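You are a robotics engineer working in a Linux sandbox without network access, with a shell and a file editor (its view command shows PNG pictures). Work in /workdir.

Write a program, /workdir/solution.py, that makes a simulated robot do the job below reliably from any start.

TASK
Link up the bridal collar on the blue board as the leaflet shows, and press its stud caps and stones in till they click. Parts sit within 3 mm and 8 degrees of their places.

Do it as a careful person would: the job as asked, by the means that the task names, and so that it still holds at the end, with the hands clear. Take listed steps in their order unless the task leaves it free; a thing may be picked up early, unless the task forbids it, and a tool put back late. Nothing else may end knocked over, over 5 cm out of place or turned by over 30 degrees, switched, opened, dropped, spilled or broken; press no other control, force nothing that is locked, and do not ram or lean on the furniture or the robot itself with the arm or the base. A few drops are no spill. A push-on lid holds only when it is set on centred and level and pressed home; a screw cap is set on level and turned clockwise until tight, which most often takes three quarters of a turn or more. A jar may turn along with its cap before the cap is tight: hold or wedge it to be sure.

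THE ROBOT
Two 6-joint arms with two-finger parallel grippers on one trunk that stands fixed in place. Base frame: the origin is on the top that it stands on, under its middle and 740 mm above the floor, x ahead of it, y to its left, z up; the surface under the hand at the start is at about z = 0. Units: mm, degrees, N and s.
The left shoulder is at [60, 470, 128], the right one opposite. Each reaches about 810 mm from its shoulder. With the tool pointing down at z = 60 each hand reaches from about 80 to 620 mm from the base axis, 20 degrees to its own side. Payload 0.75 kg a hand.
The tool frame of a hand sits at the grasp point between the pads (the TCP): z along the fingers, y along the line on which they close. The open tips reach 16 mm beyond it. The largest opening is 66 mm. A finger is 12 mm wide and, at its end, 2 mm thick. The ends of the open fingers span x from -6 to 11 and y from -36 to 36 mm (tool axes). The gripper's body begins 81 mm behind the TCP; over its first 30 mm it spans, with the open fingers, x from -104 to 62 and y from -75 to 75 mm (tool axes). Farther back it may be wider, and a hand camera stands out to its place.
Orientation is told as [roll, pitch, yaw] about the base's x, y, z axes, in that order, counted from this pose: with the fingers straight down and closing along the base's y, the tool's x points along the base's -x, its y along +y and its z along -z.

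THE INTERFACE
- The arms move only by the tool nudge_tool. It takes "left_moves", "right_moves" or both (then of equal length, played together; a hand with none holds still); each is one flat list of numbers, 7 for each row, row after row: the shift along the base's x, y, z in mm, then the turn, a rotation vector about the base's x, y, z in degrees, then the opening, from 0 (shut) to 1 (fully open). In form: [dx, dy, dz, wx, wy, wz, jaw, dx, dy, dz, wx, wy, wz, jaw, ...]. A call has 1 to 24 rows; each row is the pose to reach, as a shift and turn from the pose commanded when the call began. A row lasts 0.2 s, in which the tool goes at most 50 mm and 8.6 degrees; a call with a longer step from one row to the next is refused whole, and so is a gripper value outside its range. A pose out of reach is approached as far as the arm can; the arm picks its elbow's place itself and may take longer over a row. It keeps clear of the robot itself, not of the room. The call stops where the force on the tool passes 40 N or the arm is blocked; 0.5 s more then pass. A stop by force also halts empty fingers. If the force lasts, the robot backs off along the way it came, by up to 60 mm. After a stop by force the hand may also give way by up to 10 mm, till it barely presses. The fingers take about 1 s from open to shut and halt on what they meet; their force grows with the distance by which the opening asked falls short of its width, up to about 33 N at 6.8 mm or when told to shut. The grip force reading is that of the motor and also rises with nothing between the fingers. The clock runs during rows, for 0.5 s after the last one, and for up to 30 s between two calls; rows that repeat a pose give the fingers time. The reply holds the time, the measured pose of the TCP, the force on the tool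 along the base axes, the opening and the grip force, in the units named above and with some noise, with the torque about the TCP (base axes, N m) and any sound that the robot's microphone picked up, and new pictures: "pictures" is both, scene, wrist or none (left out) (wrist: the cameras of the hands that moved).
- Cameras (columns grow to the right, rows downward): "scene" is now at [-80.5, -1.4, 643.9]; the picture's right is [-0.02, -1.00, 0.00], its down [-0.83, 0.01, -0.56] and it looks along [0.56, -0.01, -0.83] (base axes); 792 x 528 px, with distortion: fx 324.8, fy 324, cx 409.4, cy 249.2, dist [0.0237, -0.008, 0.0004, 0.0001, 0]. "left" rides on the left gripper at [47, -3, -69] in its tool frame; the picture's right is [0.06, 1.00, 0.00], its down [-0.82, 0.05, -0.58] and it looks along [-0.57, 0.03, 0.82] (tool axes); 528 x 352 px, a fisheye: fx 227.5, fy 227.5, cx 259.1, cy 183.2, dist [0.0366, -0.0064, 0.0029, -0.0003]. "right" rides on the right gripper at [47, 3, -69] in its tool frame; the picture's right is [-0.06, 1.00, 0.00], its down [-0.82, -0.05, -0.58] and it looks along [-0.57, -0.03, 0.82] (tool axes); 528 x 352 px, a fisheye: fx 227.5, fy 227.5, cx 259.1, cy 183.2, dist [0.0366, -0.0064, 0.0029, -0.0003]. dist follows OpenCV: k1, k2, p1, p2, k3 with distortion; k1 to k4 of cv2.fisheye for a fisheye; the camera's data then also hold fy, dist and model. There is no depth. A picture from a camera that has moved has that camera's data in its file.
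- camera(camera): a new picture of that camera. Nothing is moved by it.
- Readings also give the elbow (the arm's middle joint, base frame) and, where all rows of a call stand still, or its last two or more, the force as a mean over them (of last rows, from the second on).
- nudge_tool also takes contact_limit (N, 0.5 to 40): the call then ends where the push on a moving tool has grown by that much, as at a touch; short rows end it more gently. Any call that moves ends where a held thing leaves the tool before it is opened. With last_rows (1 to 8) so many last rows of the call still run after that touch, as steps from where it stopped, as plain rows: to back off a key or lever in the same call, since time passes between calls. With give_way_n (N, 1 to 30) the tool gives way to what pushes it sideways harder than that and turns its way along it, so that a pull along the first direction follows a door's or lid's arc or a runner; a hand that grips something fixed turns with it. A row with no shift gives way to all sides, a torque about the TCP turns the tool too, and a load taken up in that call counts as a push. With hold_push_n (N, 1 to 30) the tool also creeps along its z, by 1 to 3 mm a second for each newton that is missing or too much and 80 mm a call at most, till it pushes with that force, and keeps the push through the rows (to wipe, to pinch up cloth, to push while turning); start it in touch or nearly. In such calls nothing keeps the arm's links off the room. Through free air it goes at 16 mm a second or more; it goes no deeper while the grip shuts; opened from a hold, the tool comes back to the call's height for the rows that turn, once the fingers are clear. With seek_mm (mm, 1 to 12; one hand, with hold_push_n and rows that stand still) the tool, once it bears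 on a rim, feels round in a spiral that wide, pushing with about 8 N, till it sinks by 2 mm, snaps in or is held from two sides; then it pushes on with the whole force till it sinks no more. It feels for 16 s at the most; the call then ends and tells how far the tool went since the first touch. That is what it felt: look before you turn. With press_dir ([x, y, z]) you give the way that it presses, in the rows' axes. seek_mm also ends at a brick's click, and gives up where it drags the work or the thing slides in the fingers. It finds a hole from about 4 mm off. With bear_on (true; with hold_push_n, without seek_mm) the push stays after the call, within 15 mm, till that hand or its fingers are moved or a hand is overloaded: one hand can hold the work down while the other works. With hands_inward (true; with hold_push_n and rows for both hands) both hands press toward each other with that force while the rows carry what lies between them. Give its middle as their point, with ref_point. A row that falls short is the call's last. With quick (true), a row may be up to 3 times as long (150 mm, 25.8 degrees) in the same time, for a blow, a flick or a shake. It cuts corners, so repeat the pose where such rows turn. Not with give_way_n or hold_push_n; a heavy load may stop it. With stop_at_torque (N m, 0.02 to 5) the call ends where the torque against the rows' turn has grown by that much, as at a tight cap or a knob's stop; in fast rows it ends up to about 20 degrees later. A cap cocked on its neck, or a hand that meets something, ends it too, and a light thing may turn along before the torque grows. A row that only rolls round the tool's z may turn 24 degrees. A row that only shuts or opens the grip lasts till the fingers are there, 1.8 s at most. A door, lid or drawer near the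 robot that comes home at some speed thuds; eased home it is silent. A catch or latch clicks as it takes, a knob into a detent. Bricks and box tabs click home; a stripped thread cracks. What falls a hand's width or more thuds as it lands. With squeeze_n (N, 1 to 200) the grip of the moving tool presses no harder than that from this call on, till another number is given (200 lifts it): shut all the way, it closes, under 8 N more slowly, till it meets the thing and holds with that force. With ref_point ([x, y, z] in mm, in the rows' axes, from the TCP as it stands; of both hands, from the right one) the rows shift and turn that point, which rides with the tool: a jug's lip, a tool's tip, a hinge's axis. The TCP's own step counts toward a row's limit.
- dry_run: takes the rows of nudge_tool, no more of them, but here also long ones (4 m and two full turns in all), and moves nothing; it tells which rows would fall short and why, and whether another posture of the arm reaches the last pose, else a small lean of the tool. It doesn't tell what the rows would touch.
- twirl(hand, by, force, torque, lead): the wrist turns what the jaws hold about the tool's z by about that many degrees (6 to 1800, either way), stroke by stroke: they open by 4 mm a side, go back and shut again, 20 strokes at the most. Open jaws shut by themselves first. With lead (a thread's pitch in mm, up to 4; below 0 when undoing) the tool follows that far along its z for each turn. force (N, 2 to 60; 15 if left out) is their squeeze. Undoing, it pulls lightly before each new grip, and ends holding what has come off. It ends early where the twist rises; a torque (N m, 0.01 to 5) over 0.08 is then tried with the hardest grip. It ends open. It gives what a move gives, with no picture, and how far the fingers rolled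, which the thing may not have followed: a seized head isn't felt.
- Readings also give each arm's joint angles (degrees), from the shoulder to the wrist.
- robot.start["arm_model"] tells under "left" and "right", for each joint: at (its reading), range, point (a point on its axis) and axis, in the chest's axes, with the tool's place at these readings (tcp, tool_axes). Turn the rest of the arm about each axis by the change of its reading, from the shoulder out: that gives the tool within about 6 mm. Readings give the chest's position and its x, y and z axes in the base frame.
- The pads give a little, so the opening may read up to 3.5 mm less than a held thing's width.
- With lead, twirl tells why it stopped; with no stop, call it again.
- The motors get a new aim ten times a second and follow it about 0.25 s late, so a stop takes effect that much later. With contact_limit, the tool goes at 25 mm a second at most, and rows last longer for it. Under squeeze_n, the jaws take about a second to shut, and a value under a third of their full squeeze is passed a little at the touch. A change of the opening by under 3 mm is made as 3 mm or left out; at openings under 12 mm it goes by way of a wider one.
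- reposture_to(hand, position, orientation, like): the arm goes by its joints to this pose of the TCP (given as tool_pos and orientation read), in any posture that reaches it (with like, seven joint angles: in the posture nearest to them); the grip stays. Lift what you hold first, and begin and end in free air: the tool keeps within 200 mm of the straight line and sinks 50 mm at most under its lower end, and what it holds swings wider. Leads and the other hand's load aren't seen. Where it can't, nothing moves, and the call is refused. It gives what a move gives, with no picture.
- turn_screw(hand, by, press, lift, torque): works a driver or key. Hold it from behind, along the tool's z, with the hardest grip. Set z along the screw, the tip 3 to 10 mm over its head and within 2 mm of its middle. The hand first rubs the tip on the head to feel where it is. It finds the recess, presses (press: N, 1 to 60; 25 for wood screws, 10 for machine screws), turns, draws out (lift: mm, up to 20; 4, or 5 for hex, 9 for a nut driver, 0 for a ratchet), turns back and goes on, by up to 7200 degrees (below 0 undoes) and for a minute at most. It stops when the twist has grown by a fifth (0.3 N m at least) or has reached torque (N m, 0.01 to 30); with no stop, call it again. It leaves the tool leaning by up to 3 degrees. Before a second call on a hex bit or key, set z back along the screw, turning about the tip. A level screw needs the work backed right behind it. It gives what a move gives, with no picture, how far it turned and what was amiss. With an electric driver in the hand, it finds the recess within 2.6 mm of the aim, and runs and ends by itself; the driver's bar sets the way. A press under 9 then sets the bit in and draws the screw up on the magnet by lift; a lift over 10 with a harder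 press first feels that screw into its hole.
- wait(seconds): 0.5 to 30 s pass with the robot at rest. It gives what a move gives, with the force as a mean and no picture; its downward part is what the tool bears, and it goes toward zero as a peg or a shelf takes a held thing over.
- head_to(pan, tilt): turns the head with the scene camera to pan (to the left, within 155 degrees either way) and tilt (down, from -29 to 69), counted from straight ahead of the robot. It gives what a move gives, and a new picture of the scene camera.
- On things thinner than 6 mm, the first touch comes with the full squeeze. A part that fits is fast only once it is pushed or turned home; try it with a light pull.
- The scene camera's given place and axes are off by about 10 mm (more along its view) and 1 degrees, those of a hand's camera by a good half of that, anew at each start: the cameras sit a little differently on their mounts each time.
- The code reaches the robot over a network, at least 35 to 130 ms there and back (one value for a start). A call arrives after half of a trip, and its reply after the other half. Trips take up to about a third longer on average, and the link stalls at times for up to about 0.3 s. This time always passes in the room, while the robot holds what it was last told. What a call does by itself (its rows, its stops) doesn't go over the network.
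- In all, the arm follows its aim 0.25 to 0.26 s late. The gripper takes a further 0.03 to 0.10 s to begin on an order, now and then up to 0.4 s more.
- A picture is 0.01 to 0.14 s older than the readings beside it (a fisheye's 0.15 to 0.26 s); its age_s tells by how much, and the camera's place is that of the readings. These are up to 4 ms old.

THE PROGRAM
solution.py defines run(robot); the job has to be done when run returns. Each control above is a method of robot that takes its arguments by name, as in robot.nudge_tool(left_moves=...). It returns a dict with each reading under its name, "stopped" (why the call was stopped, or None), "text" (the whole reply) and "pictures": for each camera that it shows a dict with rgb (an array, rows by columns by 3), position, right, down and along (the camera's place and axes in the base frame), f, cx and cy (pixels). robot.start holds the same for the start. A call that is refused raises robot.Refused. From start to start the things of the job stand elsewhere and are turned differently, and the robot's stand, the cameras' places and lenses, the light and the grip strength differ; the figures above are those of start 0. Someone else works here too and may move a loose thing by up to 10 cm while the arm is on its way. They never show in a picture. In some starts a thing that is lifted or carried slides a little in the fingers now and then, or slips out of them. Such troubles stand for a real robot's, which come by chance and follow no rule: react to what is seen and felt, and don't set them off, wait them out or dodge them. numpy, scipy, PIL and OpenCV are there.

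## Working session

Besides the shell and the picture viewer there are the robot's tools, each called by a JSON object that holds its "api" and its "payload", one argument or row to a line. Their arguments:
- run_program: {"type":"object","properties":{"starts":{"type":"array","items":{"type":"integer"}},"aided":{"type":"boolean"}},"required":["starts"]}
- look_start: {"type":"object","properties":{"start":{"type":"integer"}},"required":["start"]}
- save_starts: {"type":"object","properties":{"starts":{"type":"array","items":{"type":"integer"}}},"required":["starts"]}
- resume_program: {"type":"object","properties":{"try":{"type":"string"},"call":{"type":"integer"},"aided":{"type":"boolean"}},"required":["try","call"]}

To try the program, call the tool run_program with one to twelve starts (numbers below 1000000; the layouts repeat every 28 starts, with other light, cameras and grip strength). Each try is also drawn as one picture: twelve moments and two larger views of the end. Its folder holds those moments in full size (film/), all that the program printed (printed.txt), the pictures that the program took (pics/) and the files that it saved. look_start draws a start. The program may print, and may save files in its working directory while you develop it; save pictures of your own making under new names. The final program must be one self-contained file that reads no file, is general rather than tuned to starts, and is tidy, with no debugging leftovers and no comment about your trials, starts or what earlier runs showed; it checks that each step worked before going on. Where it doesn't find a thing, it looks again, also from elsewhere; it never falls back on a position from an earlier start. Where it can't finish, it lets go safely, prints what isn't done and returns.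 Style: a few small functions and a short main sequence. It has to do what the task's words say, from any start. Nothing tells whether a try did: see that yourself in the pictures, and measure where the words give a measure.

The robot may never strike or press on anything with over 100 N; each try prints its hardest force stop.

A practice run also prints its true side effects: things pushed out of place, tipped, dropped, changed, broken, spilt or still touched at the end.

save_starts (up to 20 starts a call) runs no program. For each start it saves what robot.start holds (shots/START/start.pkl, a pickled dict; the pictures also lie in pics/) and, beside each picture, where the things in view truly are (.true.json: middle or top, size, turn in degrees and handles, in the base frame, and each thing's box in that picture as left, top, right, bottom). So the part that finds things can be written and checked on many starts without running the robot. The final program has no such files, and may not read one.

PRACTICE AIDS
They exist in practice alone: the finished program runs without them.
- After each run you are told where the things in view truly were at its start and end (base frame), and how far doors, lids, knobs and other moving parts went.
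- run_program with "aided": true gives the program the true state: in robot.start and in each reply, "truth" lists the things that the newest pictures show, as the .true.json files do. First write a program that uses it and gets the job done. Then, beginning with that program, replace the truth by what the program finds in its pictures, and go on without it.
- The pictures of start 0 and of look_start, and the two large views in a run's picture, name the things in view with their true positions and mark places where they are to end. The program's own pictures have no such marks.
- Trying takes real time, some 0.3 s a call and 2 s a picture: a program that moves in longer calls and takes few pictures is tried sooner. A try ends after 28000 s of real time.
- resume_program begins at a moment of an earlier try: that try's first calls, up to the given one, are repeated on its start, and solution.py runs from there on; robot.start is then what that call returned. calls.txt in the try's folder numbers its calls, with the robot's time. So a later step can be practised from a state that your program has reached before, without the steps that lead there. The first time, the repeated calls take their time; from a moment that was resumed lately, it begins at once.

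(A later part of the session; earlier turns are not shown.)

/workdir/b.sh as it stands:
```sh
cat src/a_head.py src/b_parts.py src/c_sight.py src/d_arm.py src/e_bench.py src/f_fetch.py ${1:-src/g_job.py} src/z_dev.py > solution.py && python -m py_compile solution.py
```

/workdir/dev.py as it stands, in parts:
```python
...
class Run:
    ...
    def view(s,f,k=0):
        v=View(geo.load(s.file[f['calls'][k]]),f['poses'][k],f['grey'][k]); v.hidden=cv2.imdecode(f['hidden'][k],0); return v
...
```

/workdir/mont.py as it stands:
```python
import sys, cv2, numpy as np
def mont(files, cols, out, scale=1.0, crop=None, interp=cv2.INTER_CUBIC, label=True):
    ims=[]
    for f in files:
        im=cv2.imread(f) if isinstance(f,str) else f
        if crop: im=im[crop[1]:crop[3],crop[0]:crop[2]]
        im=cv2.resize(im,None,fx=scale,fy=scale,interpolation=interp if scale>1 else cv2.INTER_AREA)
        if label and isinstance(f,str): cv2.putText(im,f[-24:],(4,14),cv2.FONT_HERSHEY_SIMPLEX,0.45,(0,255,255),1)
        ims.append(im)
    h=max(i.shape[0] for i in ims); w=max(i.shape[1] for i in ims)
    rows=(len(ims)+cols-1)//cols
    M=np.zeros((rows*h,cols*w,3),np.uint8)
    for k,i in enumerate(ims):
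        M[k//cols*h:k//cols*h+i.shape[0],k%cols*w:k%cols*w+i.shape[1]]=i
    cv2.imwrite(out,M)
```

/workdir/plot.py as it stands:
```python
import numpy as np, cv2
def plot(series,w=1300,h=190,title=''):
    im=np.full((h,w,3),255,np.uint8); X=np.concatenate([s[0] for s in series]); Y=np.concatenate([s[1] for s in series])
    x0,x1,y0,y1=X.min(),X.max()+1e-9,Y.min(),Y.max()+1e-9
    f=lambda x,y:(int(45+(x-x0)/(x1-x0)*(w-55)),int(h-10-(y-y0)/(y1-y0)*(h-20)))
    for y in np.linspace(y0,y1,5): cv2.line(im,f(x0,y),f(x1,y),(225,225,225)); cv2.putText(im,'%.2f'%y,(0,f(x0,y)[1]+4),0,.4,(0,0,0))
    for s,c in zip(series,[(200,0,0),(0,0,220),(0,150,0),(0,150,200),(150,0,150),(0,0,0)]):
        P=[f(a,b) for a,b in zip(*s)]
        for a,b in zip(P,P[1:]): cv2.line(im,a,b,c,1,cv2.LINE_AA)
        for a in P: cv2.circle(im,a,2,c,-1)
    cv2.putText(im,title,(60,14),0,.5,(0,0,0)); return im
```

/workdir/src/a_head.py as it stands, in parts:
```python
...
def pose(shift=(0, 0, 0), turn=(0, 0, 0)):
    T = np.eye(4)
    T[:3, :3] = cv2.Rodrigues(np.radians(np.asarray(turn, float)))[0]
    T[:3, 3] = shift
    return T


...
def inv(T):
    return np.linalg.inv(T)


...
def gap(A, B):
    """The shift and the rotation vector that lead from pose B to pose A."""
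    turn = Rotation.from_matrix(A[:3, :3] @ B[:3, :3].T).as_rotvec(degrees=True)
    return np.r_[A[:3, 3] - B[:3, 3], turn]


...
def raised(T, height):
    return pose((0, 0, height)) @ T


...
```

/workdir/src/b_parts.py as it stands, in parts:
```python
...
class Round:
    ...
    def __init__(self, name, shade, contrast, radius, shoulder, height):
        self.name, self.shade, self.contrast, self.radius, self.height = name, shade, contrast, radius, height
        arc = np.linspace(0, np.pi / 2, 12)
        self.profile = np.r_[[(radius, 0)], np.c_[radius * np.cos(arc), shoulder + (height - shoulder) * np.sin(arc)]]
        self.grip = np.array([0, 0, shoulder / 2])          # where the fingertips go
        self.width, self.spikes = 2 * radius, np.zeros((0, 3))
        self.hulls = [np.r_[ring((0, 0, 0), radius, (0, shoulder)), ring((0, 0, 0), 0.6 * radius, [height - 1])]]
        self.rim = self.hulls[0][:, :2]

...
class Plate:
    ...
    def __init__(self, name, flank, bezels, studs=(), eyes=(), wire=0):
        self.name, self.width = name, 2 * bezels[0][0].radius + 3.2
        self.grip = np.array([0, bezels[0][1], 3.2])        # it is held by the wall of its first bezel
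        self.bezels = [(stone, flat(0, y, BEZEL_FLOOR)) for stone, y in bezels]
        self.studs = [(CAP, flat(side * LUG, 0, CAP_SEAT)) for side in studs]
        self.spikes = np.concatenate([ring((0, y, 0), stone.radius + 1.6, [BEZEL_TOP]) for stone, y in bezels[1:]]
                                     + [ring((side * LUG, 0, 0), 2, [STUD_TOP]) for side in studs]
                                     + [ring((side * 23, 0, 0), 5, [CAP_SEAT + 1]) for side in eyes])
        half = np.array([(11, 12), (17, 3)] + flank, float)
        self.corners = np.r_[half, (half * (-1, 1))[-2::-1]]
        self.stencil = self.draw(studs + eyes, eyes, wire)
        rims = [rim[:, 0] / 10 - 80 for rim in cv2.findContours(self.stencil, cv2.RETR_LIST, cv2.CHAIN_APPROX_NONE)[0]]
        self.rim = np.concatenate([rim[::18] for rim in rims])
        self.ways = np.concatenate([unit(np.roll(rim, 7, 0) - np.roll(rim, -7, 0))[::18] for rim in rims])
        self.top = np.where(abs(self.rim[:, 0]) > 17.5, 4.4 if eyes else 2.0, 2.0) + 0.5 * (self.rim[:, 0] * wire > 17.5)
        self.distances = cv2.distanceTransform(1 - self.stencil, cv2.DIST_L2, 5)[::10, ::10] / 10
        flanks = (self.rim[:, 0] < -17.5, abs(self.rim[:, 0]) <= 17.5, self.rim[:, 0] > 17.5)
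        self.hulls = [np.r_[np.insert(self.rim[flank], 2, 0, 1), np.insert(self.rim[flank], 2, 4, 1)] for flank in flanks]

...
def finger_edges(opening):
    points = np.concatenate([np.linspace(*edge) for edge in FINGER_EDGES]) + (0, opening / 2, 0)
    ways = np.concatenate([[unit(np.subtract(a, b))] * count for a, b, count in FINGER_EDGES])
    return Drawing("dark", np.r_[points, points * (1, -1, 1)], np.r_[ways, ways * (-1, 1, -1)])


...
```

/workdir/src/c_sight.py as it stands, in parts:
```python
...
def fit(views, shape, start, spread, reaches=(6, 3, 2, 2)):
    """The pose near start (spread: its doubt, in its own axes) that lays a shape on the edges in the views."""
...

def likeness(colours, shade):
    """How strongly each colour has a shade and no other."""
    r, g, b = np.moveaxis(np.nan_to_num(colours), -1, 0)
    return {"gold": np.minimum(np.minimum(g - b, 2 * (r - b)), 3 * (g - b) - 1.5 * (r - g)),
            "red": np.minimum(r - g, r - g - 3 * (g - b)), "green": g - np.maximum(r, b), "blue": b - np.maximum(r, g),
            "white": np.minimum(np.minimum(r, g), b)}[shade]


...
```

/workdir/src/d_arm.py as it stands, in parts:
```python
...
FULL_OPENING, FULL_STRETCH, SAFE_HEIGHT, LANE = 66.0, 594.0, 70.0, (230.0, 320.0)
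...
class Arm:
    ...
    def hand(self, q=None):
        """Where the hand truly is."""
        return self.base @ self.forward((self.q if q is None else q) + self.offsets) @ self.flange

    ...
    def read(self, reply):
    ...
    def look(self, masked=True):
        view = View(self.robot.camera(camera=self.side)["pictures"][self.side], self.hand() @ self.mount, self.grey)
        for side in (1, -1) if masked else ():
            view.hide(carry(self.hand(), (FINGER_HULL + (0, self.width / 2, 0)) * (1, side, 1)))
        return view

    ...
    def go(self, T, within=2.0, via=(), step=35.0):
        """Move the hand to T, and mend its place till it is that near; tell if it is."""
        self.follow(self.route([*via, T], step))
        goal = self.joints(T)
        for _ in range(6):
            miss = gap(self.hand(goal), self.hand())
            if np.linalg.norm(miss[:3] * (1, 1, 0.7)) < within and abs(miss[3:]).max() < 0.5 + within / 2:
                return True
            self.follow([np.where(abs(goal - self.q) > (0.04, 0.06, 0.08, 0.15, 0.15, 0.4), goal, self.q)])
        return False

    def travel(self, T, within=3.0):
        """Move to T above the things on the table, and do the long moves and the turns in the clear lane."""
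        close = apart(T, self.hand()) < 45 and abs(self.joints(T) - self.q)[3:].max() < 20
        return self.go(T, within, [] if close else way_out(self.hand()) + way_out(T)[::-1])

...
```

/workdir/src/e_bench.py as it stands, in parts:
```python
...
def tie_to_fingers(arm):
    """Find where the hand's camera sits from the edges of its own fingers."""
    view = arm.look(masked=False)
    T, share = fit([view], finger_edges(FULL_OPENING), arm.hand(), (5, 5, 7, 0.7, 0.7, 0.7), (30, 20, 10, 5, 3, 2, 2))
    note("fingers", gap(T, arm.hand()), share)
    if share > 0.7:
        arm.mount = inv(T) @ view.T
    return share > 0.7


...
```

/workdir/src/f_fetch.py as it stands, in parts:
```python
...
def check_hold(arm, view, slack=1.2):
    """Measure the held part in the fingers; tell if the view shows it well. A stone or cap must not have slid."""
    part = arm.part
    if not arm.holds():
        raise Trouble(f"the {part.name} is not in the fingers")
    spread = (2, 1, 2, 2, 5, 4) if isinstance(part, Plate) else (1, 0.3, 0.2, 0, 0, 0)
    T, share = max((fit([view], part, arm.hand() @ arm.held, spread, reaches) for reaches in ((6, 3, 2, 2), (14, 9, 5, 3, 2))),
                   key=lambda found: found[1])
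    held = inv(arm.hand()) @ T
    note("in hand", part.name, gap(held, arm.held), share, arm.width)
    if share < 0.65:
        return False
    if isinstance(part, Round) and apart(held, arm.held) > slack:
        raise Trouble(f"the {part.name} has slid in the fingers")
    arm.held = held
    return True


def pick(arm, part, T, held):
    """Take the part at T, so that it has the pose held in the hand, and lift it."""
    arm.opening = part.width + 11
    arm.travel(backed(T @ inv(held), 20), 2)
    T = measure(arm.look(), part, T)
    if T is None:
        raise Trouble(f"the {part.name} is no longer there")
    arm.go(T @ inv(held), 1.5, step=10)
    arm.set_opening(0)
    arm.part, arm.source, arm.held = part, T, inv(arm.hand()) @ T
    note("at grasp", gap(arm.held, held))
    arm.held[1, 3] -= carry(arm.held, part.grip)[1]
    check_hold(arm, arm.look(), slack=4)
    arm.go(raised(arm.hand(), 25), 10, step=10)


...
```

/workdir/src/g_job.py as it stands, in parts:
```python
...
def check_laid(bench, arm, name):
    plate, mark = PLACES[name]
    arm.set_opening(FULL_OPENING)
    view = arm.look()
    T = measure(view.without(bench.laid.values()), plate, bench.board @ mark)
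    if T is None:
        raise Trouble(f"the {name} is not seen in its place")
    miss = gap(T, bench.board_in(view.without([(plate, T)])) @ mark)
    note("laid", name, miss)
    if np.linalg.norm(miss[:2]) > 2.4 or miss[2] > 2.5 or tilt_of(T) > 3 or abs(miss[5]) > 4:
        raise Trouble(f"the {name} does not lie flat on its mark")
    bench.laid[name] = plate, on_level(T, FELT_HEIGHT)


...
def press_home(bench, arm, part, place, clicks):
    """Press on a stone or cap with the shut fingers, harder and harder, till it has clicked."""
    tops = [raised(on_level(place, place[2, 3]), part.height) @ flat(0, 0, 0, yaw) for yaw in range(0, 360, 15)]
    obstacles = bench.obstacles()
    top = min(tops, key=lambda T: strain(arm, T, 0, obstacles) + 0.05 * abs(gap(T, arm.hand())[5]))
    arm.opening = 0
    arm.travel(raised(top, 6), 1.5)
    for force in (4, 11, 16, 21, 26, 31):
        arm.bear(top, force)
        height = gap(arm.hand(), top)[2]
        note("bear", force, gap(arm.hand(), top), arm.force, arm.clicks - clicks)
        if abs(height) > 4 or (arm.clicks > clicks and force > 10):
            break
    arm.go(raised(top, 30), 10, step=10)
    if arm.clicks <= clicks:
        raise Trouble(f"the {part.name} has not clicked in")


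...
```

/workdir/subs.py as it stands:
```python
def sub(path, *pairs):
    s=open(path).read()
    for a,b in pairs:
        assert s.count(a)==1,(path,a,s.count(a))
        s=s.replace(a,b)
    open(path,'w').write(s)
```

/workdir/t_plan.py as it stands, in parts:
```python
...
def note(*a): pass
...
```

```bash
cd /workdir && python - <<'EOF'
from subs import sub
sub('src/e_bench.py',("""    view = arm.look(masked=False)
    T, share = fit([view], finger_edges(FULL_OPENING), arm.hand(), (5, 5, 7, 0.7, 0.7, 0.7), (30, 20, 10, 5, 3, 2, 2))
    note("fingers", gap(T, arm.hand()), share)
    if share > 0.7:
        arm.mount = inv(T) @ view.T
    return share > 0.7
""","""    view, edges = arm.look(masked=False), finger_edges(FULL_OPENING)
    starts = [arm.hand() @ pose(np.multiply(corner, (6, 7, 8)) - (6, 7, 8)) for corner in np.ndindex(3, 3, 3)][::2]
    T, share = best_fit(fit([view], edges, start, (5, 5, 7, 0.7, 0.7, 0.7), (30, 20, 10, 5, 3, 2, 2)) for start in starts)
    note("fingers", gap(T, arm.hand()), share)
    if share > 0.75:
        arm.mount = inv(T) @ view.T
    return share > 0.75
"""))
sub('src/c_sight.py',("""def likeness(""","""def best_fit(fits):
    return max(fits, key=lambda found: found[1])


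def likeness("""))
sub('src/f_fetch.py',("""    T, share = max((fit([view], part, arm.hand() @ arm.held, spread, reaches) for reaches in ((6, 3, 2, 2), (14, 9, 5, 3, 2))),
                   key=lambda found: found[1])
""","""    T, share = best_fit(fit([view], part, arm.hand() @ arm.held, spread, (wide, wide // 2, 3, 2, 2)) for wide in (6, 14))
"""))
sub('src/b_parts.py',("np.array([0, 0, shoulder / 2])          #","np.array([0, 0, 0.6 * shoulder])        #"),("bezels[0][1], 3.2])","bezels[0][1], 3.7])"))
sub('src/d_arm.py',("np.linalg.norm(miss[:3] * (1, 1, 0.7)) < within","np.linalg.norm(miss[:3]) < within"))
sub('src/f_fetch.py',("arm.go(T @ inv(held), 1.5, step=10)","arm.go(T @ inv(held), 1.7, step=10)"))
sub('src/g_job.py',("or abs(miss[5]) > 4:","or abs(miss[5]) > 5:"),("arm.travel(raised(top, 6), 1.5)","arm.travel(raised(top, 6), 1.8)"))
EOF
cat > summ.py <<'EOF'
# summary of tries: python summ.py 022
import sys,glob,re,numpy as np
for d in sorted(glob.glob(f'runs/{sys.argv[1]}_*'),key=lambda d:int(d.split('start')[1])):
    L=open(d+'/notes.txt').read().split('\n')
    def vec(l,k=0): return np.array(re.findall(r'\[([-\d. e+]+)\]',l[l.index(']')+1:])[k].split(),float)
    gz=[vec(l)[2] for l in L if ' at grasp' in l]
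    lands=[];n=0
    for l in L:
        if ' land ' in l: n+=1
        elif n: lands.append(n); n=0
    laid=[vec(l) for l in L if ' laid ' in l]
    hs=[float(l.split(']')[-1].split()[0]) for l in L if ' in hand' in l]
    sl=[l[:110] for l in L if ' in hand' in l and float(l.split(']')[-1].split()[0])>.65 and (np.abs(vec(l)[:3]).max()>1.5 or np.abs(vec(l)[3:]).max()>3)]
    print(d[5:],'grasp z %.1f..%.1f'%(min(gz),max(gz)),'lands',lands,'laid max %.1f mm %.1f deg'%(max(np.hypot(*v[:2]) for v in laid),max(abs(v[5]) for v in laid)),'low holds',sum(h<.65 for h in hs))
    for l in sl: print('     ',l)
EOF
sh b.sh; python summ.py 021
```

```text
021_start3 grasp z -0.9..1.4 lands [1, 1, 1, 2, 1, 1, 1, 1, 1, 3, 1, 1, 2, 1, 2, 1] laid max 1.9 mm 2.5 deg low holds 1
      [145] in hand link plate [-1.77  0.11  0.63  0.5   0.25  0.24] 0.92 20.5
021_start4 grasp z -1.7..2.7 lands [1, 1, 1, 1, 1, 1, 2, 1, 1, 1, 3, 16, 4, 1, 1, 1, 1] laid max 0.8 mm 1.9 deg low holds 3
```

{"api": "run_program", "payload": {
  "starts": [1,5,6,13,21,23,26,27]
}}

```text
start 1: the program ran to its end; ended at 769 s after 498 calls; force stops 0; side effects: none; picture: runs/022_start1/film.png
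truly, at the start (base frame, mm): long pendant plate middle [220.0, 197.0, 6.0], turned -148.0 degrees; left end plate middle [428.0, 313.0, 5.0], turned 163.0 degrees; right end plate middle [344.0, 181.0, 5.0], turned -86.0 degrees; link plate middle [116.0, 322.0, 4.0], turned 134.0 degrees; link plate middle [295.0, 315.0, 4.0], turned 77.0 degrees; stud cap middle [396.0, 43.0, 6.0], turned 116.0 degrees; stud cap middle [294.0, -386.0, 6.0], turned 29.0 degrees; stud cap middle [204.0, -455.0, 6.0], turned -76.0 degrees; stud cap middle [285.0, -262.0, 6.0], turned 41.0 degrees; red cabochon middle [190.0, -292.0, 8.0], turned 132.0 degrees; white cabochon middle [392.0, -131.0, 7.0], turned 101.0 degrees; white cabochon middle [392.0, -233.0, 7.0], turned 54.0 degrees; green cabochon middle [404.0, -300.0, 8.0], turned 71.0 degrees; green cabochon middle [256.0, -211.0, 8.0], turned 42.0 degrees; blue cabochon middle [263.0, -327.0, 8.0], turned -10.0 degrees; blue cabochon middle [331.0, -216.0, 8.0], turned 89.0 degrees
truly, at the end (base frame, mm): long pendant plate middle [197.0, -31.0, 22.0], turned -90.0 degrees; left end plate middle [291.0, 67.0, 21.0], turned -152.0 degrees; right end plate middle [291.0, -127.0, 21.0], turned -25.0 degrees; link plate middle [230.0, -86.0, 20.0], turned -59.0 degrees; link plate middle [231.0, 24.0, 20.0], turned -122.0 degrees; stud cap middle [256.0, 40.0, 26.0], turned -127.0 degrees; stud cap middle [255.0, -102.0, 26.0], turned 65.0 degrees; stud cap middle [228.0, -4.0, 26.0], turned -29.0 degrees; stud cap middle [227.0, -57.0, 26.0], turned 102.0 degrees; red cabochon middle [222.0, -31.0, 26.0], turned 28.0 degrees; white cabochon middle [195.0, -31.0, 25.0], turned 12.0 degrees; white cabochon middle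 [172.0, -30.0, 25.0], turned -36.0 degrees; green cabochon middle [235.0, 21.0, 26.0], turned -172.0 degrees; green cabochon middle [235.0, -84.0, 26.0], turned 89.0 degrees; blue cabochon middle [276.0, 59.0, 26.0], turned -11.0 degrees; blue cabochon middle [276.0, -120.0, 26.0], turned 138.0 degrees
[116] REPLY t=188.8 ['stopped in row 15 (left hand): the held thing left the tool; the commanded pose is now the measured one']
[116] TROUBLE the left arm was stopped: stopped in row 15 (left hand): the held thing left the tool; the commanded pose is now the measured one
The collar is done.
cpu 25.5

start 5: the program ran to its end; ended at 864 s after 557 calls; force stops 1, the hardest at 45 N; side effects: none; picture: runs/022_start5/film.png
truly, at the start (base frame, mm): long pendant plate middle [14.0, 121.0, 6.0], turned 155.0 degrees; left end plate middle [444.0, 329.0, 5.0], turned 6.0 degrees; right end plate middle [244.0, 232.0, 5.0], turned -112.0 degrees; link plate middle [71.0, 264.0, 4.0], turned 36.0 degrees; link plate middle [290.0, 343.0, 4.0], turned 101.0 degrees; stud cap middle [345.0, -164.0, 6.0], turned -101.0 degrees; stud cap middle [336.0, -328.0, 6.0], turned 26.0 degrees; stud cap middle [98.0, -270.0, 6.0], turned 13.0 degrees; stud cap middle [90.0, -64.0, 6.0], turned -141.0 degrees; red cabochon middle [388.0, -130.0, 8.0], turned 62.0 degrees; white cabochon middle [60.0, -222.0, 7.0], turned 66.0 degrees; white cabochon middle [86.0, 3.0, 7.0], turned 36.0 degrees; green cabochon middle [165.0, -238.0, 8.0], turned 30.0 degrees; green cabochon middle [170.0, -185.0, 8.0], turned 168.0 degrees; blue cabochon middle [272.0, -287.0, 8.0], turned 103.0 degrees; blue cabochon middle [212.0, -185.0, 8.0], turned -120.0 degrees
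truly, at the end (base frame, mm): long pendant plate middle [196.0, 20.0, 22.0], turned -89.0 degrees; left end plate middle [291.0, 116.0, 21.0], turned -155.0 degrees; right end plate middle [291.0, -77.0, 21.0], turned -27.0 degrees; link plate middle [231.0, -35.0, 20.0], turned -58.0 degrees; link plate middle [230.0, 76.0, 20.0], turned -122.0 degrees; stud cap middle [256.0, -51.0, 26.0], turned -127.0 degrees; stud cap middle [255.0, 92.0, 26.0], turned 109.0 degrees; stud cap middle [227.0, -6.0, 26.0], turned 28.0 degrees; stud cap middle [227.0, 47.0, 26.0], turned 159.0 degrees; red cabochon middle [222.0, 20.0, 30.0], turned -173.0 degrees; white cabochon middle [194.0, 20.0, 25.0], turned -10.0 degrees; white cabochon middle [171.0, 20.0, 25.0], turned 35.0 degrees; green cabochon middle [165.0, -238.0, 8.0], turned 30.0 degrees; green cabochon middle [170.0, -185.0, 8.0], turned 168.0 degrees; blue cabochon middle [272.0, -287.0, 8.0], turned 103.0 degrees; blue cabochon middle [212.0, -185.0, 8.0], turned -120.0 degrees
36] REPLY t=847.0 ['left hand out of reach, approached as far as the arm can: row 1 (row 1: joint 6 at its end (1 is at the shoulder); short by 9.0 mm and 7.0 degrees)', 'stops so far: 1, the hardest at 45 N']
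[537] REPLY t=847.8 ['left hand out of reach, approached as far as the arm can: row 1 (row 1: joint 6 at its end (1 is at the shoulder); short by 8.0 mm and 7.0 degrees)', 'stops so far: 1, the hardest at 45 N']
[538] REPLY t=848.6 ['left hand out of reach, approached as far as the arm can: row 1 (row 1: joint 6 at its end (1 is at the shoulder); short by 7.0 mm and 6.0 degrees)', 'stops so far: 1, the hardest at 45 N']
[539] REPLY t=849.5 ['left hand out of reach, approached as far as the arm can: row 1 (row 1: joint 6 at its end (1 is at the shoulder); short by 9.0 mm and 6.0 degrees)', 'stops so far: 1, the hardest at 45 N']
[540] REPLY t=850.3 ['left hand out of reach, approached as far as the arm can: row 1 (row 1: joint 6 at its end (1 is at the shoulder); short by 8.0 mm and 5.0 degrees)', 'stops so far: 1, the hardest at 45 N']
[540] TROUBLE row 1 steps farther than a row can; nothing moved
[541] REPLY t=852.6 ['left hand out of reach, approached as far as the arm can: row 8 (row 8: joint 5 at its end (1 is at the shoulder); short by 5.0 mm and 2.0 degrees)', 'stops so far: 1, the hardest at 45 N']
[542] REPLY t=855.3 ['left hand out of reach, approached as far as the arm can: row 10 (row 10: joint 6 at its end (1 is at the shoulder); short by 7.0 mm and 6.0 degrees)', 'stops so far: 1, the hardest at 45 N']
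[543] REPLY t=856.1 ['left hand out of reach, approached as far as the arm can: row 1 (row 1: joint 6 at its end (1 is at the shoulder); short by 9.0 mm and 6.0 degrees)', 'stops so far: 1, the hardest at 45 N']
[544] REPLY t=856.9 ['left hand out of reach, approached as far as the arm can: row 1 (row 1: joint 6 at its end (1 is at the shoulder); short by 9.0 mm and 6.0 degrees)', 'stops so far: 1, the hardest at 45 N']
[545] REPLY t=859.5 ['stops so far: 1, the hardest at 45 N']
[546] REPLY t=861.9 ['stops so far: 1, the hardest at 45 N']
[547] REPLY t=863.7 ['stops so far: 1, the hardest at 45 N']
[547] TROUBLE row 6 steps farther than a row can; nothing moved
[547] TROUBLE row 1 steps farther than a row can; nothing moved
Not done: press in a red stone on the pendant; press in a blue stone on the right end; press in a blue stone on the left end; press in a green stone on the right link; press in a green stone on the left link
cpu 26.4

start 6: the program ran to its end; ended at 692 s after 480 calls; force stops 0; side effects: none; picture: runs/022_start6/film.png
truly, at the start (base frame, mm): long pendant plate middle [165.0, 144.0, 6.0], turned -95.0 degrees; left end plate middle [507.0, 298.0, 5.0], turned -144.0 degrees; right end plate middle [364.0, 178.0, 5.0], turned -94.0 degrees; link plate middle [222.0, 307.0, 4.0], turned 42.0 degrees; link plate middle [345.0, 293.0, 4.0], turned 61.0 degrees; stud cap middle [116.0, -58.0, 6.0], turned 124.0 degrees; stud cap middle [236.0, -228.0, 6.0], turned -170.0 degrees; stud cap middle [143.0, -306.0, 6.0], turned -44.0 degrees; stud cap middle [354.0, -273.0, 6.0], turned -41.0 degrees; red cabochon middle [553.0, -317.0, 8.0], turned -145.0 degrees; white cabochon middle [96.0, -13.0, 7.0], turned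 -147.0 degrees; white cabochon middle [186.0, -215.0, 7.0], turned -66.0 degrees; green cabochon middle [356.0, -452.0, 8.0], turned 148.0 degrees; green cabochon middle [199.0, -270.0, 8.0], turned -90.0 degrees; blue cabochon middle [296.0, -282.0, 8.0], turned 28.0 degrees; blue cabochon middle [130.0, -119.0, 8.0], turned 175.0 degrees
truly, at the end (base frame, mm): long pendant plate middle [247.0, -30.0, 22.0], turned -89.0 degrees; left end plate middle [341.0, 66.0, 21.0], turned -154.0 degrees; right end plate middle [341.0, -127.0, 21.0], turned -27.0 degrees; link plate middle [281.0, -86.0, 20.0], turned -59.0 degrees; link plate middle [280.0, 25.0, 20.0], turned -122.0 degrees; stud cap middle [278.0, -57.0, 26.0], turned 140.0 degrees; stud cap middle [306.0, -101.0, 26.0], turned -167.0 degrees; stud cap middle [277.0, -4.0, 26.0], turned -28.0 degrees; stud cap middle [305.0, 41.0, 26.0], turned -151.0 degrees; red cabochon middle [272.0, -30.0, 26.0], turned -71.0 degrees; white cabochon middle [245.0, -30.0, 25.0], turned -130.0 degrees; white cabochon middle [222.0, -31.0, 25.0], turned -110.0 degrees; green cabochon middle [285.0, 22.0, 26.0], turned -155.0 degrees; green cabochon middle [285.0, -83.0, 26.0], turned -28.0 degrees; blue cabochon middle [326.0, 60.0, 26.0], turned 25.0 degrees; blue cabochon middle [326.0, -120.0, 26.0], turned -167.0 degrees
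The collar is done.
cpu 26.8

start 13: the program ran to its end; ended at 831 s after 536 calls; force stops 0; side effects: none; picture: runs/022_start13/film.png
truly, at the start (base frame, mm): long pendant plate middle [162.0, 169.0, 6.0], turned 117.0 degrees; left end plate middle [409.0, 250.0, 5.0], turned -86.0 degrees; right end plate middle [286.0, 183.0, 5.0], turned -105.0 degrees; link plate middle [141.0, 282.0, 4.0], turned -131.0 degrees; link plate middle [257.0, 299.0, 4.0], turned 15.0 degrees; stud cap middle [360.0, -208.0, 6.0], turned 150.0 degrees; stud cap middle [115.0, 55.0, 6.0], turned -144.0 degrees; stud cap middle [262.0, -299.0, 6.0], turned 153.0 degrees; stud cap middle [396.0, -325.0, 6.0], turned -139.0 degrees; red cabochon middle [405.0, -139.0, 8.0], turned 108.0 degrees; white cabochon middle [382.0, 87.0, 7.0], turned -105.0 degrees; white cabochon middle [100.0, -138.0, 7.0], turned 178.0 degrees; green cabochon middle [233.0, -427.0, 8.0], turned 16.0 degrees; green cabochon middle [70.0, -35.0, 8.0], turned -3.0 degrees; blue cabochon middle [316.0, -288.0, 8.0], turned 144.0 degrees; blue cabochon middle [247.0, -244.0, 8.0], turned -30.0 degrees
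truly, at the end (base frame, mm): long pendant plate middle [196.0, -30.0, 22.0], turned -91.0 degrees; left end plate middle [291.0, 67.0, 21.0], turned -153.0 degrees; right end plate middle [291.0, -127.0, 21.0], turned -24.0 degrees; link plate middle [229.0, -87.0, 20.0], turned -58.0 degrees; link plate middle [231.0, 24.0, 20.0], turned -122.0 degrees; stud cap middle [255.0, -102.0, 26.0], turned 125.0 degrees; stud cap middle [228.0, -5.0, 26.0], turned -85.0 degrees; stud cap middle [226.0, -58.0, 27.0], turned -163.0 degrees; stud cap middle [256.0, 40.0, 27.0], turned -51.0 degrees; red cabochon middle [221.0, -31.0, 26.0], turned -28.0 degrees; white cabochon middle [171.0, -30.0, 25.0], turned 74.0 degrees; white cabochon middle [194.0, -30.0, 25.0], turned 118.0 degrees; green cabochon middle [235.0, 21.0, 26.0], turned 72.0 degrees; green cabochon middle [234.0, -84.0, 26.0], turned -151.0 degrees; blue cabochon middle [276.0, 59.0, 26.0], turned 142.0 degrees; blue cabochon middle [275.0, -120.0, 26.0], turned 21.0 degrees
[257] TROUBLE the stud cap is no longer there
The collar is done.
cpu 27.4

start 21: the program ran to its end; ended at 639 s after 396 calls; force stops 0; side effects: none; picture: runs/022_start21/film.png
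truly, at the start (base frame, mm): long pendant plate middle [275.0, 128.0, 6.0], turned 75.0 degrees; left end plate middle [583.0, 170.0, 5.0], turned 49.0 degrees; right end plate middle [394.0, 138.0, 5.0], turned -95.0 degrees; link plate middle [37.0, 111.0, 4.0], turned 29.0 degrees; link plate middle [114.0, -44.0, 4.0], turned 124.0 degrees; stud cap middle [356.0, -412.0, 6.0], turned 162.0 degrees; stud cap middle [240.0, -391.0, 6.0], turned 132.0 degrees; stud cap middle [527.0, -362.0, 6.0], turned 147.0 degrees; stud cap middle [353.0, -456.0, 6.0], turned 32.0 degrees; red cabochon middle [332.0, -241.0, 8.0], turned -84.0 degrees; white cabochon middle [347.0, -497.0, 7.0], turned -116.0 degrees; white cabochon middle [200.0, -390.0, 7.0], turned 80.0 degrees; green cabochon middle [507.0, -414.0, 8.0], turned 165.0 degrees; green cabochon middle [329.0, -312.0, 8.0], turned 137.0 degrees; blue cabochon middle [256.0, -329.0, 8.0], turned 75.0 degrees; blue cabochon middle [20.0, -332.0, 8.0], turned 82.0 degrees
truly, at the end (base frame, mm): long pendant plate middle [247.0, -80.0, 22.0], turned -89.0 degrees; left end plate middle [342.0, 17.0, 21.0], turned -154.0 degrees; right end plate middle [341.0, -177.0, 21.0], turned -27.0 degrees; link plate middle [281.0, -135.0, 20.0], turned -58.0 degrees; link plate middle [281.0, -24.0, 20.0], turned -124.0 degrees; stud cap middle [278.0, -106.0, 26.0], turned -108.0 degrees; stud cap middle [277.0, -53.0, 26.0], turned 178.0 degrees; stud cap middle [527.0, -362.0, 6.0], turned 147.0 degrees; stud cap middle [306.0, -151.0, 26.0], turned 82.0 degrees; red cabochon middle [332.0, -241.0, 8.0], turned -84.0 degrees; white cabochon middle [347.0, -497.0, 7.0], turned -116.0 degrees; white cabochon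 middle [200.0, -390.0, 7.0], turned 80.0 degrees; green cabochon middle [507.0, -414.0, 8.0], turned 165.0 degrees; green cabochon middle [329.0, -312.0, 8.0], turned 137.0 degrees; blue cabochon middle [256.0, -329.0, 8.0], turned 75.0 degrees; blue cabochon middle [20.0, -332.0, 8.0], turned 82.0 degrees
[130] TROUBLE the left end plate is no longer there
[315] TROUBLE no hand can bring the stud cap to its place
[330] TROUBLE no hand can bring the stud cap to its place
[345] TROUBLE no hand can bring the stud cap to its place
[360] TROUBLE no hand can bring the stud cap to its place
[375] TROUBLE no hand can bring the stud cap to its place
[390] TROUBLE no hand can bring the stud cap to its place
Not done: press in a stud cap on the left end; press in a white stone on the pendant; press in a white stone on the pendant; press in a red stone on the pendant; press in a blue stone on the right end; press in a blue stone on the left end; press in a green stone on the right link; press in a green stone on the left link
cpu 52.7

start 23: the program ran to its end; ended at 759 s after 525 calls; force stops 0; side effects: none; picture: runs/022_start23/film.png
truly, at the start (base frame, mm): long pendant plate middle [273.0, 167.0, 6.0], turned 88.0 degrees; left end plate middle [449.0, 272.0, 5.0], turned -128.0 degrees; right end plate middle [-14.0, 147.0, 5.0], turned -178.0 degrees; link plate middle [103.0, 211.0, 4.0], turned -13.0 degrees; link plate middle [316.0, 278.0, 4.0], turned -86.0 degrees; stud cap middle [176.0, -185.0, 6.0], turned 163.0 degrees; stud cap middle [403.0, -96.0, 6.0], turned -48.0 degrees; stud cap middle [254.0, -230.0, 6.0], turned 85.0 degrees; stud cap middle [329.0, -399.0, 6.0], turned 53.0 degrees; red cabochon middle [400.0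, -151.0, 8.0], turned -39.0 degrees; white cabochon middle [15.0, -205.0, 7.0], turned -93.0 degrees; white cabochon middle [267.0, -366.0, 7.0], turned -96.0 degrees; green cabochon middle [162.0, -243.0, 8.0], turned 173.0 degrees; green cabochon middle [432.0, -329.0, 8.0], turned -45.0 degrees; blue cabochon middle [100.0, -367.0, 8.0], turned 145.0 degrees; blue cabochon middle [362.0, 145.0, 8.0], turned 12.0 degrees
truly, at the end (base frame, mm): long pendant plate middle [197.0, -30.0, 22.0], turned -90.0 degrees; left end plate middle [291.0, 66.0, 21.0], turned -155.0 degrees; right end plate middle [291.0, -126.0, 21.0], turned -24.0 degrees; link plate middle [230.0, -86.0, 20.0], turned -60.0 degrees; link plate middle [230.0, 25.0, 20.0], turned -122.0 degrees; stud cap middle [227.0, -3.0, 26.0], turned 162.0 degrees; stud cap middle [254.0, -102.0, 26.0], turned 18.0 degrees; stud cap middle [227.0, -56.0, 26.0], turned 130.0 degrees; stud cap middle [255.0, 42.0, 26.0], turned 109.0 degrees; red cabochon middle [222.0, -30.0, 26.0], turned 95.0 degrees; white cabochon middle [172.0, -30.0, 25.0], turned 177.0 degrees; white cabochon middle [195.0, -30.0, 25.0], turned -111.0 degrees; green cabochon middle [234.0, -83.0, 26.0], turned -142.0 degrees; green cabochon middle [234.0, 23.0, 26.0], turned 43.0 degrees; blue cabochon middle [275.0, -120.0, 26.0], turned 179.0 degrees; blue cabochon middle [276.0, 60.0, 26.0], turned -8.0 degrees
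[388] REPLY t=577.8 ["right hand out of reach, approached as far as the arm can: row 2 (row 2: the arm would meet the robot's body; short by 5.0 mm and 0.0 degrees)"]
The collar is done.
cpu 24.7

start 26: the program ran to its end; ended at 750 s after 433 calls; force stops 1, the hardest at 40 N; side effects: none; picture: runs/022_start26/film.png
truly, at the start (base frame, mm): long pendant plate middle [50.0, -118.0, 6.0], turned 8.0 degrees; left end plate middle [435.0, 5.0, 5.0], turned -103.0 degrees; right end plate middle [306.0, 44.0, 5.0], turned 160.0 degrees; link plate middle [187.0, 93.0, 4.0], turned -94.0 degrees; link plate middle [335.0, 166.0, 4.0], turned -165.0 degrees; stud cap middle [141.0, -170.0, 6.0], turned -43.0 degrees; stud cap middle [129.0, -216.0, 6.0], turned -20.0 degrees; stud cap middle [381.0, -348.0, 6.0], turned -62.0 degrees; stud cap middle [424.0, -388.0, 6.0], turned 92.0 degrees; red cabochon middle [370.0, -525.0, 8.0], turned 32.0 degrees; white cabochon middle [354.0, -28.0, 7.0], turned -25.0 degrees; white cabochon middle [451.0, -247.0, 7.0], turned 99.0 degrees; green cabochon middle [431.0, -344.0, 8.0], turned 72.0 degrees; green cabochon middle [115.0, -352.0, 8.0], turned 66.0 degrees; blue cabochon middle [265.0, -556.0, 8.0], turned -132.0 degrees; blue cabochon middle [455.0, -467.0, 8.0], turned 161.0 degrees
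truly, at the end (base frame, mm): long pendant plate middle [246.0, -181.0, 22.0], turned -91.0 degrees; left end plate middle [341.0, -83.0, 21.0], turned -154.0 degrees; right end plate middle [341.0, -277.0, 21.0], turned -25.0 degrees; link plate middle [280.0, -236.0, 20.0], turned -57.0 degrees; link plate middle [281.0, -125.0, 20.0], turned -122.0 degrees; stud cap middle [276.0, -208.0, 26.0], turned -29.0 degrees; stud cap middle [277.0, -155.0, 26.0], turned -23.0 degrees; stud cap middle [305.0, -252.0, 27.0], turned -37.0 degrees; stud cap middle [306.0, -109.0, 27.0], turned 60.0 degrees; red cabochon middle [370.0, -525.0, 8.0], turned 32.0 degrees; white cabochon middle [354.0, -28.0, 7.0], turned -25.0 degrees; white cabochon middle [451.0, -247.0, 7.0], turned 99.0 degrees; green cabochon middle [431.0, -344.0, 8.0], turned 72.0 degrees; green cabochon middle [115.0, -352.0, 8.0], turned 66.0 degrees; blue cabochon middle [265.0, -556.0, 8.0], turned -132.0 degrees; blue cabochon middle [455.0, -467.0, 8.0], turned 161.0 degrees
r as the arm can: row 1 (row 1: the arm would meet the robot's body; short by 21.0 mm and 7.0 degrees)"]
[419] REPLY t=741.9 ["left hand out of reach, approached as far as the arm can: row 1 (row 1: the arm would meet the robot's body; short by 12.0 mm and 4.0 degrees)"]
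[420] REPLY t=742.7 ["left hand out of reach, approached as far as the arm can: row 1 (row 1: the arm would meet the robot's body; short by 15.0 mm and 3.0 degrees)"]
[421] REPLY t=744.7 ['left hand out of reach, approached as far as the arm can: row 7 (row 7: joint 4 at its end (1 is at the shoulder); short by 21.0 mm and 4.0 degrees)']
[422] REPLY t=745.5 ['left hand out of reach, approached as far as the arm can: row 1 (row 1: joint 4 at its end (1 is at the shoulder); short by 31.0 mm and 8.0 degrees)']
[423] REPLY t=746.3 ['left hand out of reach, approached as far as the arm can: row 1 (row 1: joint 4 at its end (1 is at the shoulder); short by 4.0 mm and 7.0 degrees)']
[424] REPLY t=747.1 ['left hand out of reach, approached as far as the arm can: row 1 (row 1: joint 4 at its end (1 is at the shoulder); short by 3.0 mm and 6.0 degrees)']
[425] REPLY t=749.1 ['the left forearm leant on something, up to 38 N', 'hardest press of base, trunk or arm so far: 37 N', 'stops so far: 1, the hardest at 40 N', 'stopped in row 7 (left hand): the force on the tool passed its limit at 40 N (the readings are from after the stop); the commanded pose is now the measured one']
[425] TROUBLE the left arm was stopped: stopped in row 7 (left hand): the force on the tool passed its limit at 40 N (the readings are from after the stop); the commanded pose is now the measured one
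[425] TROUBLE row 1 steps farther than a row can; nothing moved
[425] TROUBLE row 6 steps farther than a row can; nothing moved
[425] TROUBLE row 6 steps farther than a row can; nothing moved
[425] TROUBLE row 6 steps farther than a row can; nothing moved
[425] TROUBLE row 6 steps farther than a row can; nothing moved
[425] TROUBLE row 6 steps farther than a row can; nothing moved
[425] TROUBLE row 6 steps farther than a row can; nothing moved
[425] TROUBLE row 6 steps farther than a row can; nothing moved
Not done: press in a stud cap on the left end; press in a white stone on the pendant; press in a white stone on the pendant; press in a red stone on the pendant; press in a blue stone on the right end; press in a blue stone on the left end; press in a green stone on the right link; press in a green stone on the left link
cpu 23.3

start 27: the program ran to its end; ended at 238 s after 157 calls; force stops 1, the hardest at 200 N; side effects: none; picture: runs/022_start27/film.png
truly, at the start (base frame, mm): long pendant plate middle [136.0, -12.0, 6.0], turned -158.0 degrees; left end plate middle [446.0, 84.0, 5.0], turned -87.0 degrees; right end plate middle [269.0, 10.0, 5.0], turned -70.0 degrees; link plate middle [267.0, 151.0, 4.0], turned -72.0 degrees; link plate middle [356.0, 90.0, 4.0], turned 89.0 degrees; stud cap middle [120.0, -291.0, 6.0], turned -49.0 degrees; stud cap middle [207.0, -432.0, 6.0], turned -75.0 degrees; stud cap middle [431.0, -629.0, 6.0], turned 45.0 degrees; stud cap middle [254.0, -358.0, 6.0], turned -6.0 degrees; red cabochon middle [157.0, -370.0, 8.0], turned 161.0 degrees; white cabochon middle [457.0, -496.0, 7.0], turned -69.0 degrees; white cabochon middle [526.0, -475.0, 7.0], turned 107.0 degrees; green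 cabochon middle [361.0, -453.0, 8.0], turned -83.0 degrees; green cabochon middle [291.0, -390.0, 8.0], turned -172.0 degrees; blue cabochon middle [97.0, -599.0, 8.0], turned 67.0 degrees; blue cabochon middle [411.0, -504.0, 8.0], turned -116.0 degrees
truly, at the end (base frame, mm): long pendant plate middle [247.0, -180.0, 22.0], turned -90.0 degrees; left end plate middle [446.0, 84.0, 5.0], turned -87.0 degrees; right end plate middle [342.0, -277.0, 21.0], turned -26.0 degrees; link plate middle [267.0, 151.0, 4.0], turned -72.0 degrees; link plate middle [356.0, 90.0, 4.0], turned 89.0 degrees; stud cap middle [120.0, -291.0, 6.0], turned -49.0 degrees; stud cap middle [207.0, -432.0, 6.0], turned -75.0 degrees; stud cap middle [431.0, -629.0, 6.0], turned 45.0 degrees; stud cap middle [254.0, -358.0, 6.0], turned -6.0 degrees; red cabochon middle [157.0, -370.0, 8.0], turned 161.0 degrees; white cabochon middle [457.0, -496.0, 7.0], turned -69.0 degrees; white cabochon middle [526.0, -475.0, 7.0], turned 107.0 degrees; green cabochon middle [361.0, -453.0, 8.0], turned -83.0 degrees; green cabochon middle [291.0, -390.0, 8.0], turned -172.0 degrees; blue cabochon middle [411.0, -504.0, 8.0], turned -116.0 degrees; collar leaflet middle [595.0, -186.0, 133.0], turned -91.0 degrees
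 the arm can: row 1 (row 1: the arm would meet the robot's body; short by 16.0 mm and 5.0 degrees)"]
[140] REPLY t=230.0 ["left hand out of reach, approached as far as the arm can: row 1 (row 1: the arm would meet the robot's body; short by 7.0 mm and 6.0 degrees)"]
[141] REPLY t=230.8 ["left hand out of reach, approached as far as the arm can: row 1 (row 1: the arm would meet the robot's body; short by 2.0 mm and 6.0 degrees)"]
[143] REPLY t=233.7 ["left hand out of reach, approached as far as the arm can: row 3 (row 3: the arm would meet the robot's body; short by 17.0 mm and 5.0 degrees)"]
[144] REPLY t=234.9 ["left hand out of reach, approached as far as the arm can: row 3 (row 3: the arm would meet the robot's body; short by 34.0 mm and 8.0 degrees)", 'stops so far: 1, the hardest at 200 N', 'stopped in row 3 (left hand): the force on the tool passed its limit at 200 N (the readings are from after the stop); the commanded pose is now the measured one']
[144] TROUBLE the left arm was stopped: stopped in row 3 (left hand): the force on the tool passed its limit at 200 N (the readings are from after the stop); the commanded pose is now the measured one
[145] REPLY t=235.9 ['stops so far: 1, the hardest at 200 N']
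[146] REPLY t=237.4 ['stops so far: 1, the hardest at 200 N']
[146] TROUBLE row 1 steps farther than a row can; nothing moved
[146] TROUBLE row 1 steps farther than a row can; nothing moved
[146] TROUBLE row 1 steps farther than a row can; nothing moved
[146] TROUBLE row 1 steps farther than a row can; nothing moved
[146] TROUBLE row 1 steps farther than a row can; nothing moved
[146] TROUBLE row 1 steps farther than a row can; nothing moved
[146] TROUBLE row 1 steps farther than a row can; nothing moved
[146] TROUBLE row 1 steps farther than a row can; nothing moved
[146] TROUBLE row 1 steps farther than a row can; nothing moved
[146] TROUBLE row 1 steps farther than a row can; nothing moved
[146] TROUBLE row 1 steps farther than a row can; nothing moved
Not done: lay the left end; lay the right link; lay the left link; press in a stud cap on the pendant; press in a stud cap on the pendant; press in a stud cap on the right end; press in a stud cap on the left end; press in a white stone on the pendant; press in a white stone on the pendant; press in a red stone on the pendant; press in a blue stone on the right end; press in a blue stone on the left end; press in a green stone on the right link; press in a green stone on the left link
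cpu 12.7
```

```bash
cd /workdir && python summ.py 022; cat > jj.py <<'EOF'
# joint trace: python jj.py run side a b
exec(open('dev.py').read())
R=Run(sys.argv[1]); s=sys.argv[2]; a,b=int(sys.argv[3]),int(sys.argv[4])
N=open(R.dir+'/notes.txt').read().split('\n')
for i in range(a,b+1):
    n,kw,r=R.log[i]
    if s+'_moves' in kw or n=='reposture_to': print(i,n[:5],len(kw.get(s+'_moves',[]))//7,r[s+'_tool_pos'],r[s+'_orientation'],r[s+'_joint angles'],r[s+'_grip_width'])
    for l in N:
        if l.startswith('[%d]'%i) and 'refresh' not in l: print('      ',l[:200])
EOF
python jj.py 022_start27 left 118 144
```

```text
022_start1 grasp z -0.8..1.6 lands [1, 1, 1, 1, 1, 2, 1, 2, 4, 1, 1, 1, 1, 1, 1, 1] laid max 1.0 mm 2.3 deg low holds 2
      [158] in hand link plate [-0.43  0.02 -3.03 -0.25  1.07  0.63] 0.96 20.8
      [176] in hand link plate [-0.04  0.11 -4.04  0.54  0.   -0.32] 0.91 20.8
022_start5 grasp z -0.9..1.5 lands [2, 1, 1, 2, 1, 2, 1, 2, 1, 1, 1, 12] laid max 1.1 mm 1.7 deg low holds 2
      [107] in hand right end plate [-1.71 -0.12  0.42  0.35 -0.24  0.76] 0.91 18.1
      [378] in hand red stone [ 1.99 -0.   -0.68  0.    0.   -0.  ] 1.0 19.9
022_start6 grasp z -0.3..1.4 lands [1, 1, 1, 1, 1, 1, 1, 1, 1, 1, 1, 1, 1, 1, 1, 1] laid max 1.3 mm 2.2 deg low holds 3
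022_start13 grasp z -0.7..1.9 lands [1, 1, 1, 1, 1, 1, 1, 2, 1, 1, 1, 2, 1, 1, 1, 1] laid max 1.1 mm 1.4 deg low holds 2
022_start21 grasp z -0.4..1.7 lands [1, 1, 1, 3, 2, 1, 1, 1] laid max 1.6 mm 2.1 deg low holds 0
022_start23 grasp z -2.4..1.6 lands [1, 1, 1, 1, 1, 1, 1, 1, 8, 1, 3, 3, 1, 1, 3, 3] laid max 2.1 mm 0.8 deg low holds 2
      [127] in hand left end plate [ 2.45 -0.2   0.52  0.11 -0.04  0.96] 0.92 17.7
022_start26 grasp z -0.3..1.1 lands [1, 1, 1, 1, 1, 1, 1, 1] laid max 0.8 mm 0.5 deg low holds 0
      [85] in hand right end plate [ 2.2  -0.05  0.03 -0.   -0.11 -1.42] 0.94 18.0
022_start27 grasp z -0.4..0.8 lands [1, 1] laid max 0.4 mm 0.5 deg low holds 0
       [123] measure right end plate [274.55  15.35  -0.02  -0.83   0.5  -69.86] 0.96
       [125] at grasp [-0.51  0.54 -0.37  0.09  0.26  0.16]
       [126] in hand right end plate [-0.04 -0.22 -0.04 -0.15 -0.18 -0.98] 0.93 17.8
       [130] in hand right end plate [-0.21  0.05  0.21  0.05 -0.57 -0.05] 0.82 17.8
       [130] board in [ 0.05  0.56  0.25  0.04 -0.    0.03] 1.0
       [132] land [0. 0.] [-0.16 -0.36  0.74 -0.07  0.33  0.36] [-0.1  0.5  3.4]
       [136] measure right end plate [ 333.95 -275.06   16.74   -0.72    0.56  -25.62] 0.98
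       [136] board in [-0.04  0.72  0.21  0.04  0.01 -0.02] 0.99
       [136] laid right end [ 0.21 -0.31  0.74 -0.57  0.71  0.54]
137 nudge 24 [-80.5, 134.2, 84.5] [57.0, 61.2, 23.5] [88.3, 36.3, 0.0, 94.9, 51.9, 106.3, 62.5] 66.1
       [137] REPLY t=227.7 ["left hand out of reach, approached as far as the arm can: row 1 (row 1: the arm would meet the robot's body; short by 17.0 mm and 7.0 degrees)"]
138 nudge 24 [-80.6, 133.7, 84.9] [56.9, 61.1, 23.5] [88.3, 36.3, 0.0, 94.7, 51.9, 106.3, 62.7] 66.1
       [138] REPLY t=228.5 ["left hand out of reach, approached as far as the arm can: row 1 (row 1: the arm would meet the robot's body; short by 30.0 mm and 7.0 degrees)"]
139 nudge 5 [-80.6, 133.6, 84.9] [57.0, 61.0, 23.6] [88.3, 36.3, 0.0, 94.7, 51.9, 106.3, 62.8] 66.1
       [139] REPLY t=229.2 ["left hand out of reach, approached as far as the arm can: row 1 (row 1: the arm would meet the robot's body; short by 16.0 mm and 5.0 degrees)"]
140 nudge 7 [-80.1, 133.4, 84.9] [56.9, 61.0, 23.6] [88.2, 36.3, 0.0, 94.7, 51.9, 106.3, 62.8] 66.1
       [140] REPLY t=230.0 ["left hand out of reach, approached as far as the arm can: row 1 (row 1: the arm would meet the robot's body; short by 7.0 mm and 6.0 degrees)"]
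141 nudge 7 [-80.1, 133.2, 84.9] [56.9, 61.0, 23.6] [88.2, 36.3, 0.0, 94.7, 51.9, 106.3, 62.8] 66.1
       [141] REPLY t=230.8 ["left hand out of reach, approached as far as the arm can: row 1 (row 1: the arm would meet the robot's body; short by 2.0 mm and 6.0 degrees)"]
142 nudge 6 [-84.2, 206.6, 102.7] [48.7, 59.1, 53.4] [80.5, 7.2, 0.0, 138.5, 71.3, 78.7, 58.8] 66.1
143 nudge 16 [-96.5, 258.9, 100.1] [47.7, 63.3, 70.4] [81.2, -6.8, 0.0, 162.1, 92.2, 69.6, 46.3] 66.1
       [143] REPLY t=233.7 ["left hand out of reach, approached as far as the arm can: row 3 (row 3: the arm would meet the robot's body; short by 17.0 mm and 5.0 degrees)"]
144 nudge 15 [-127.6, 245.7, 83.5] [36.8, 72.6, 69.2] [99.7, 1.9, 0.0, 167.3, 128.2, 69.3, 19.4] 66.1
       [144] REPLY t=234.9 ["left hand out of reach, approached as far as the arm can: row 3 (row 3: the arm would meet the robot's body; short by 34.0 mm and 8.0 degrees)", 'stops so far: 1, the hardest at 
       [144] TROUBLE the left arm was stopped: stopped in row 3 (left hand): the force on the tool passed its limit at 200 N (the readings are from after the stop); the commanded pose is now the measured one
```

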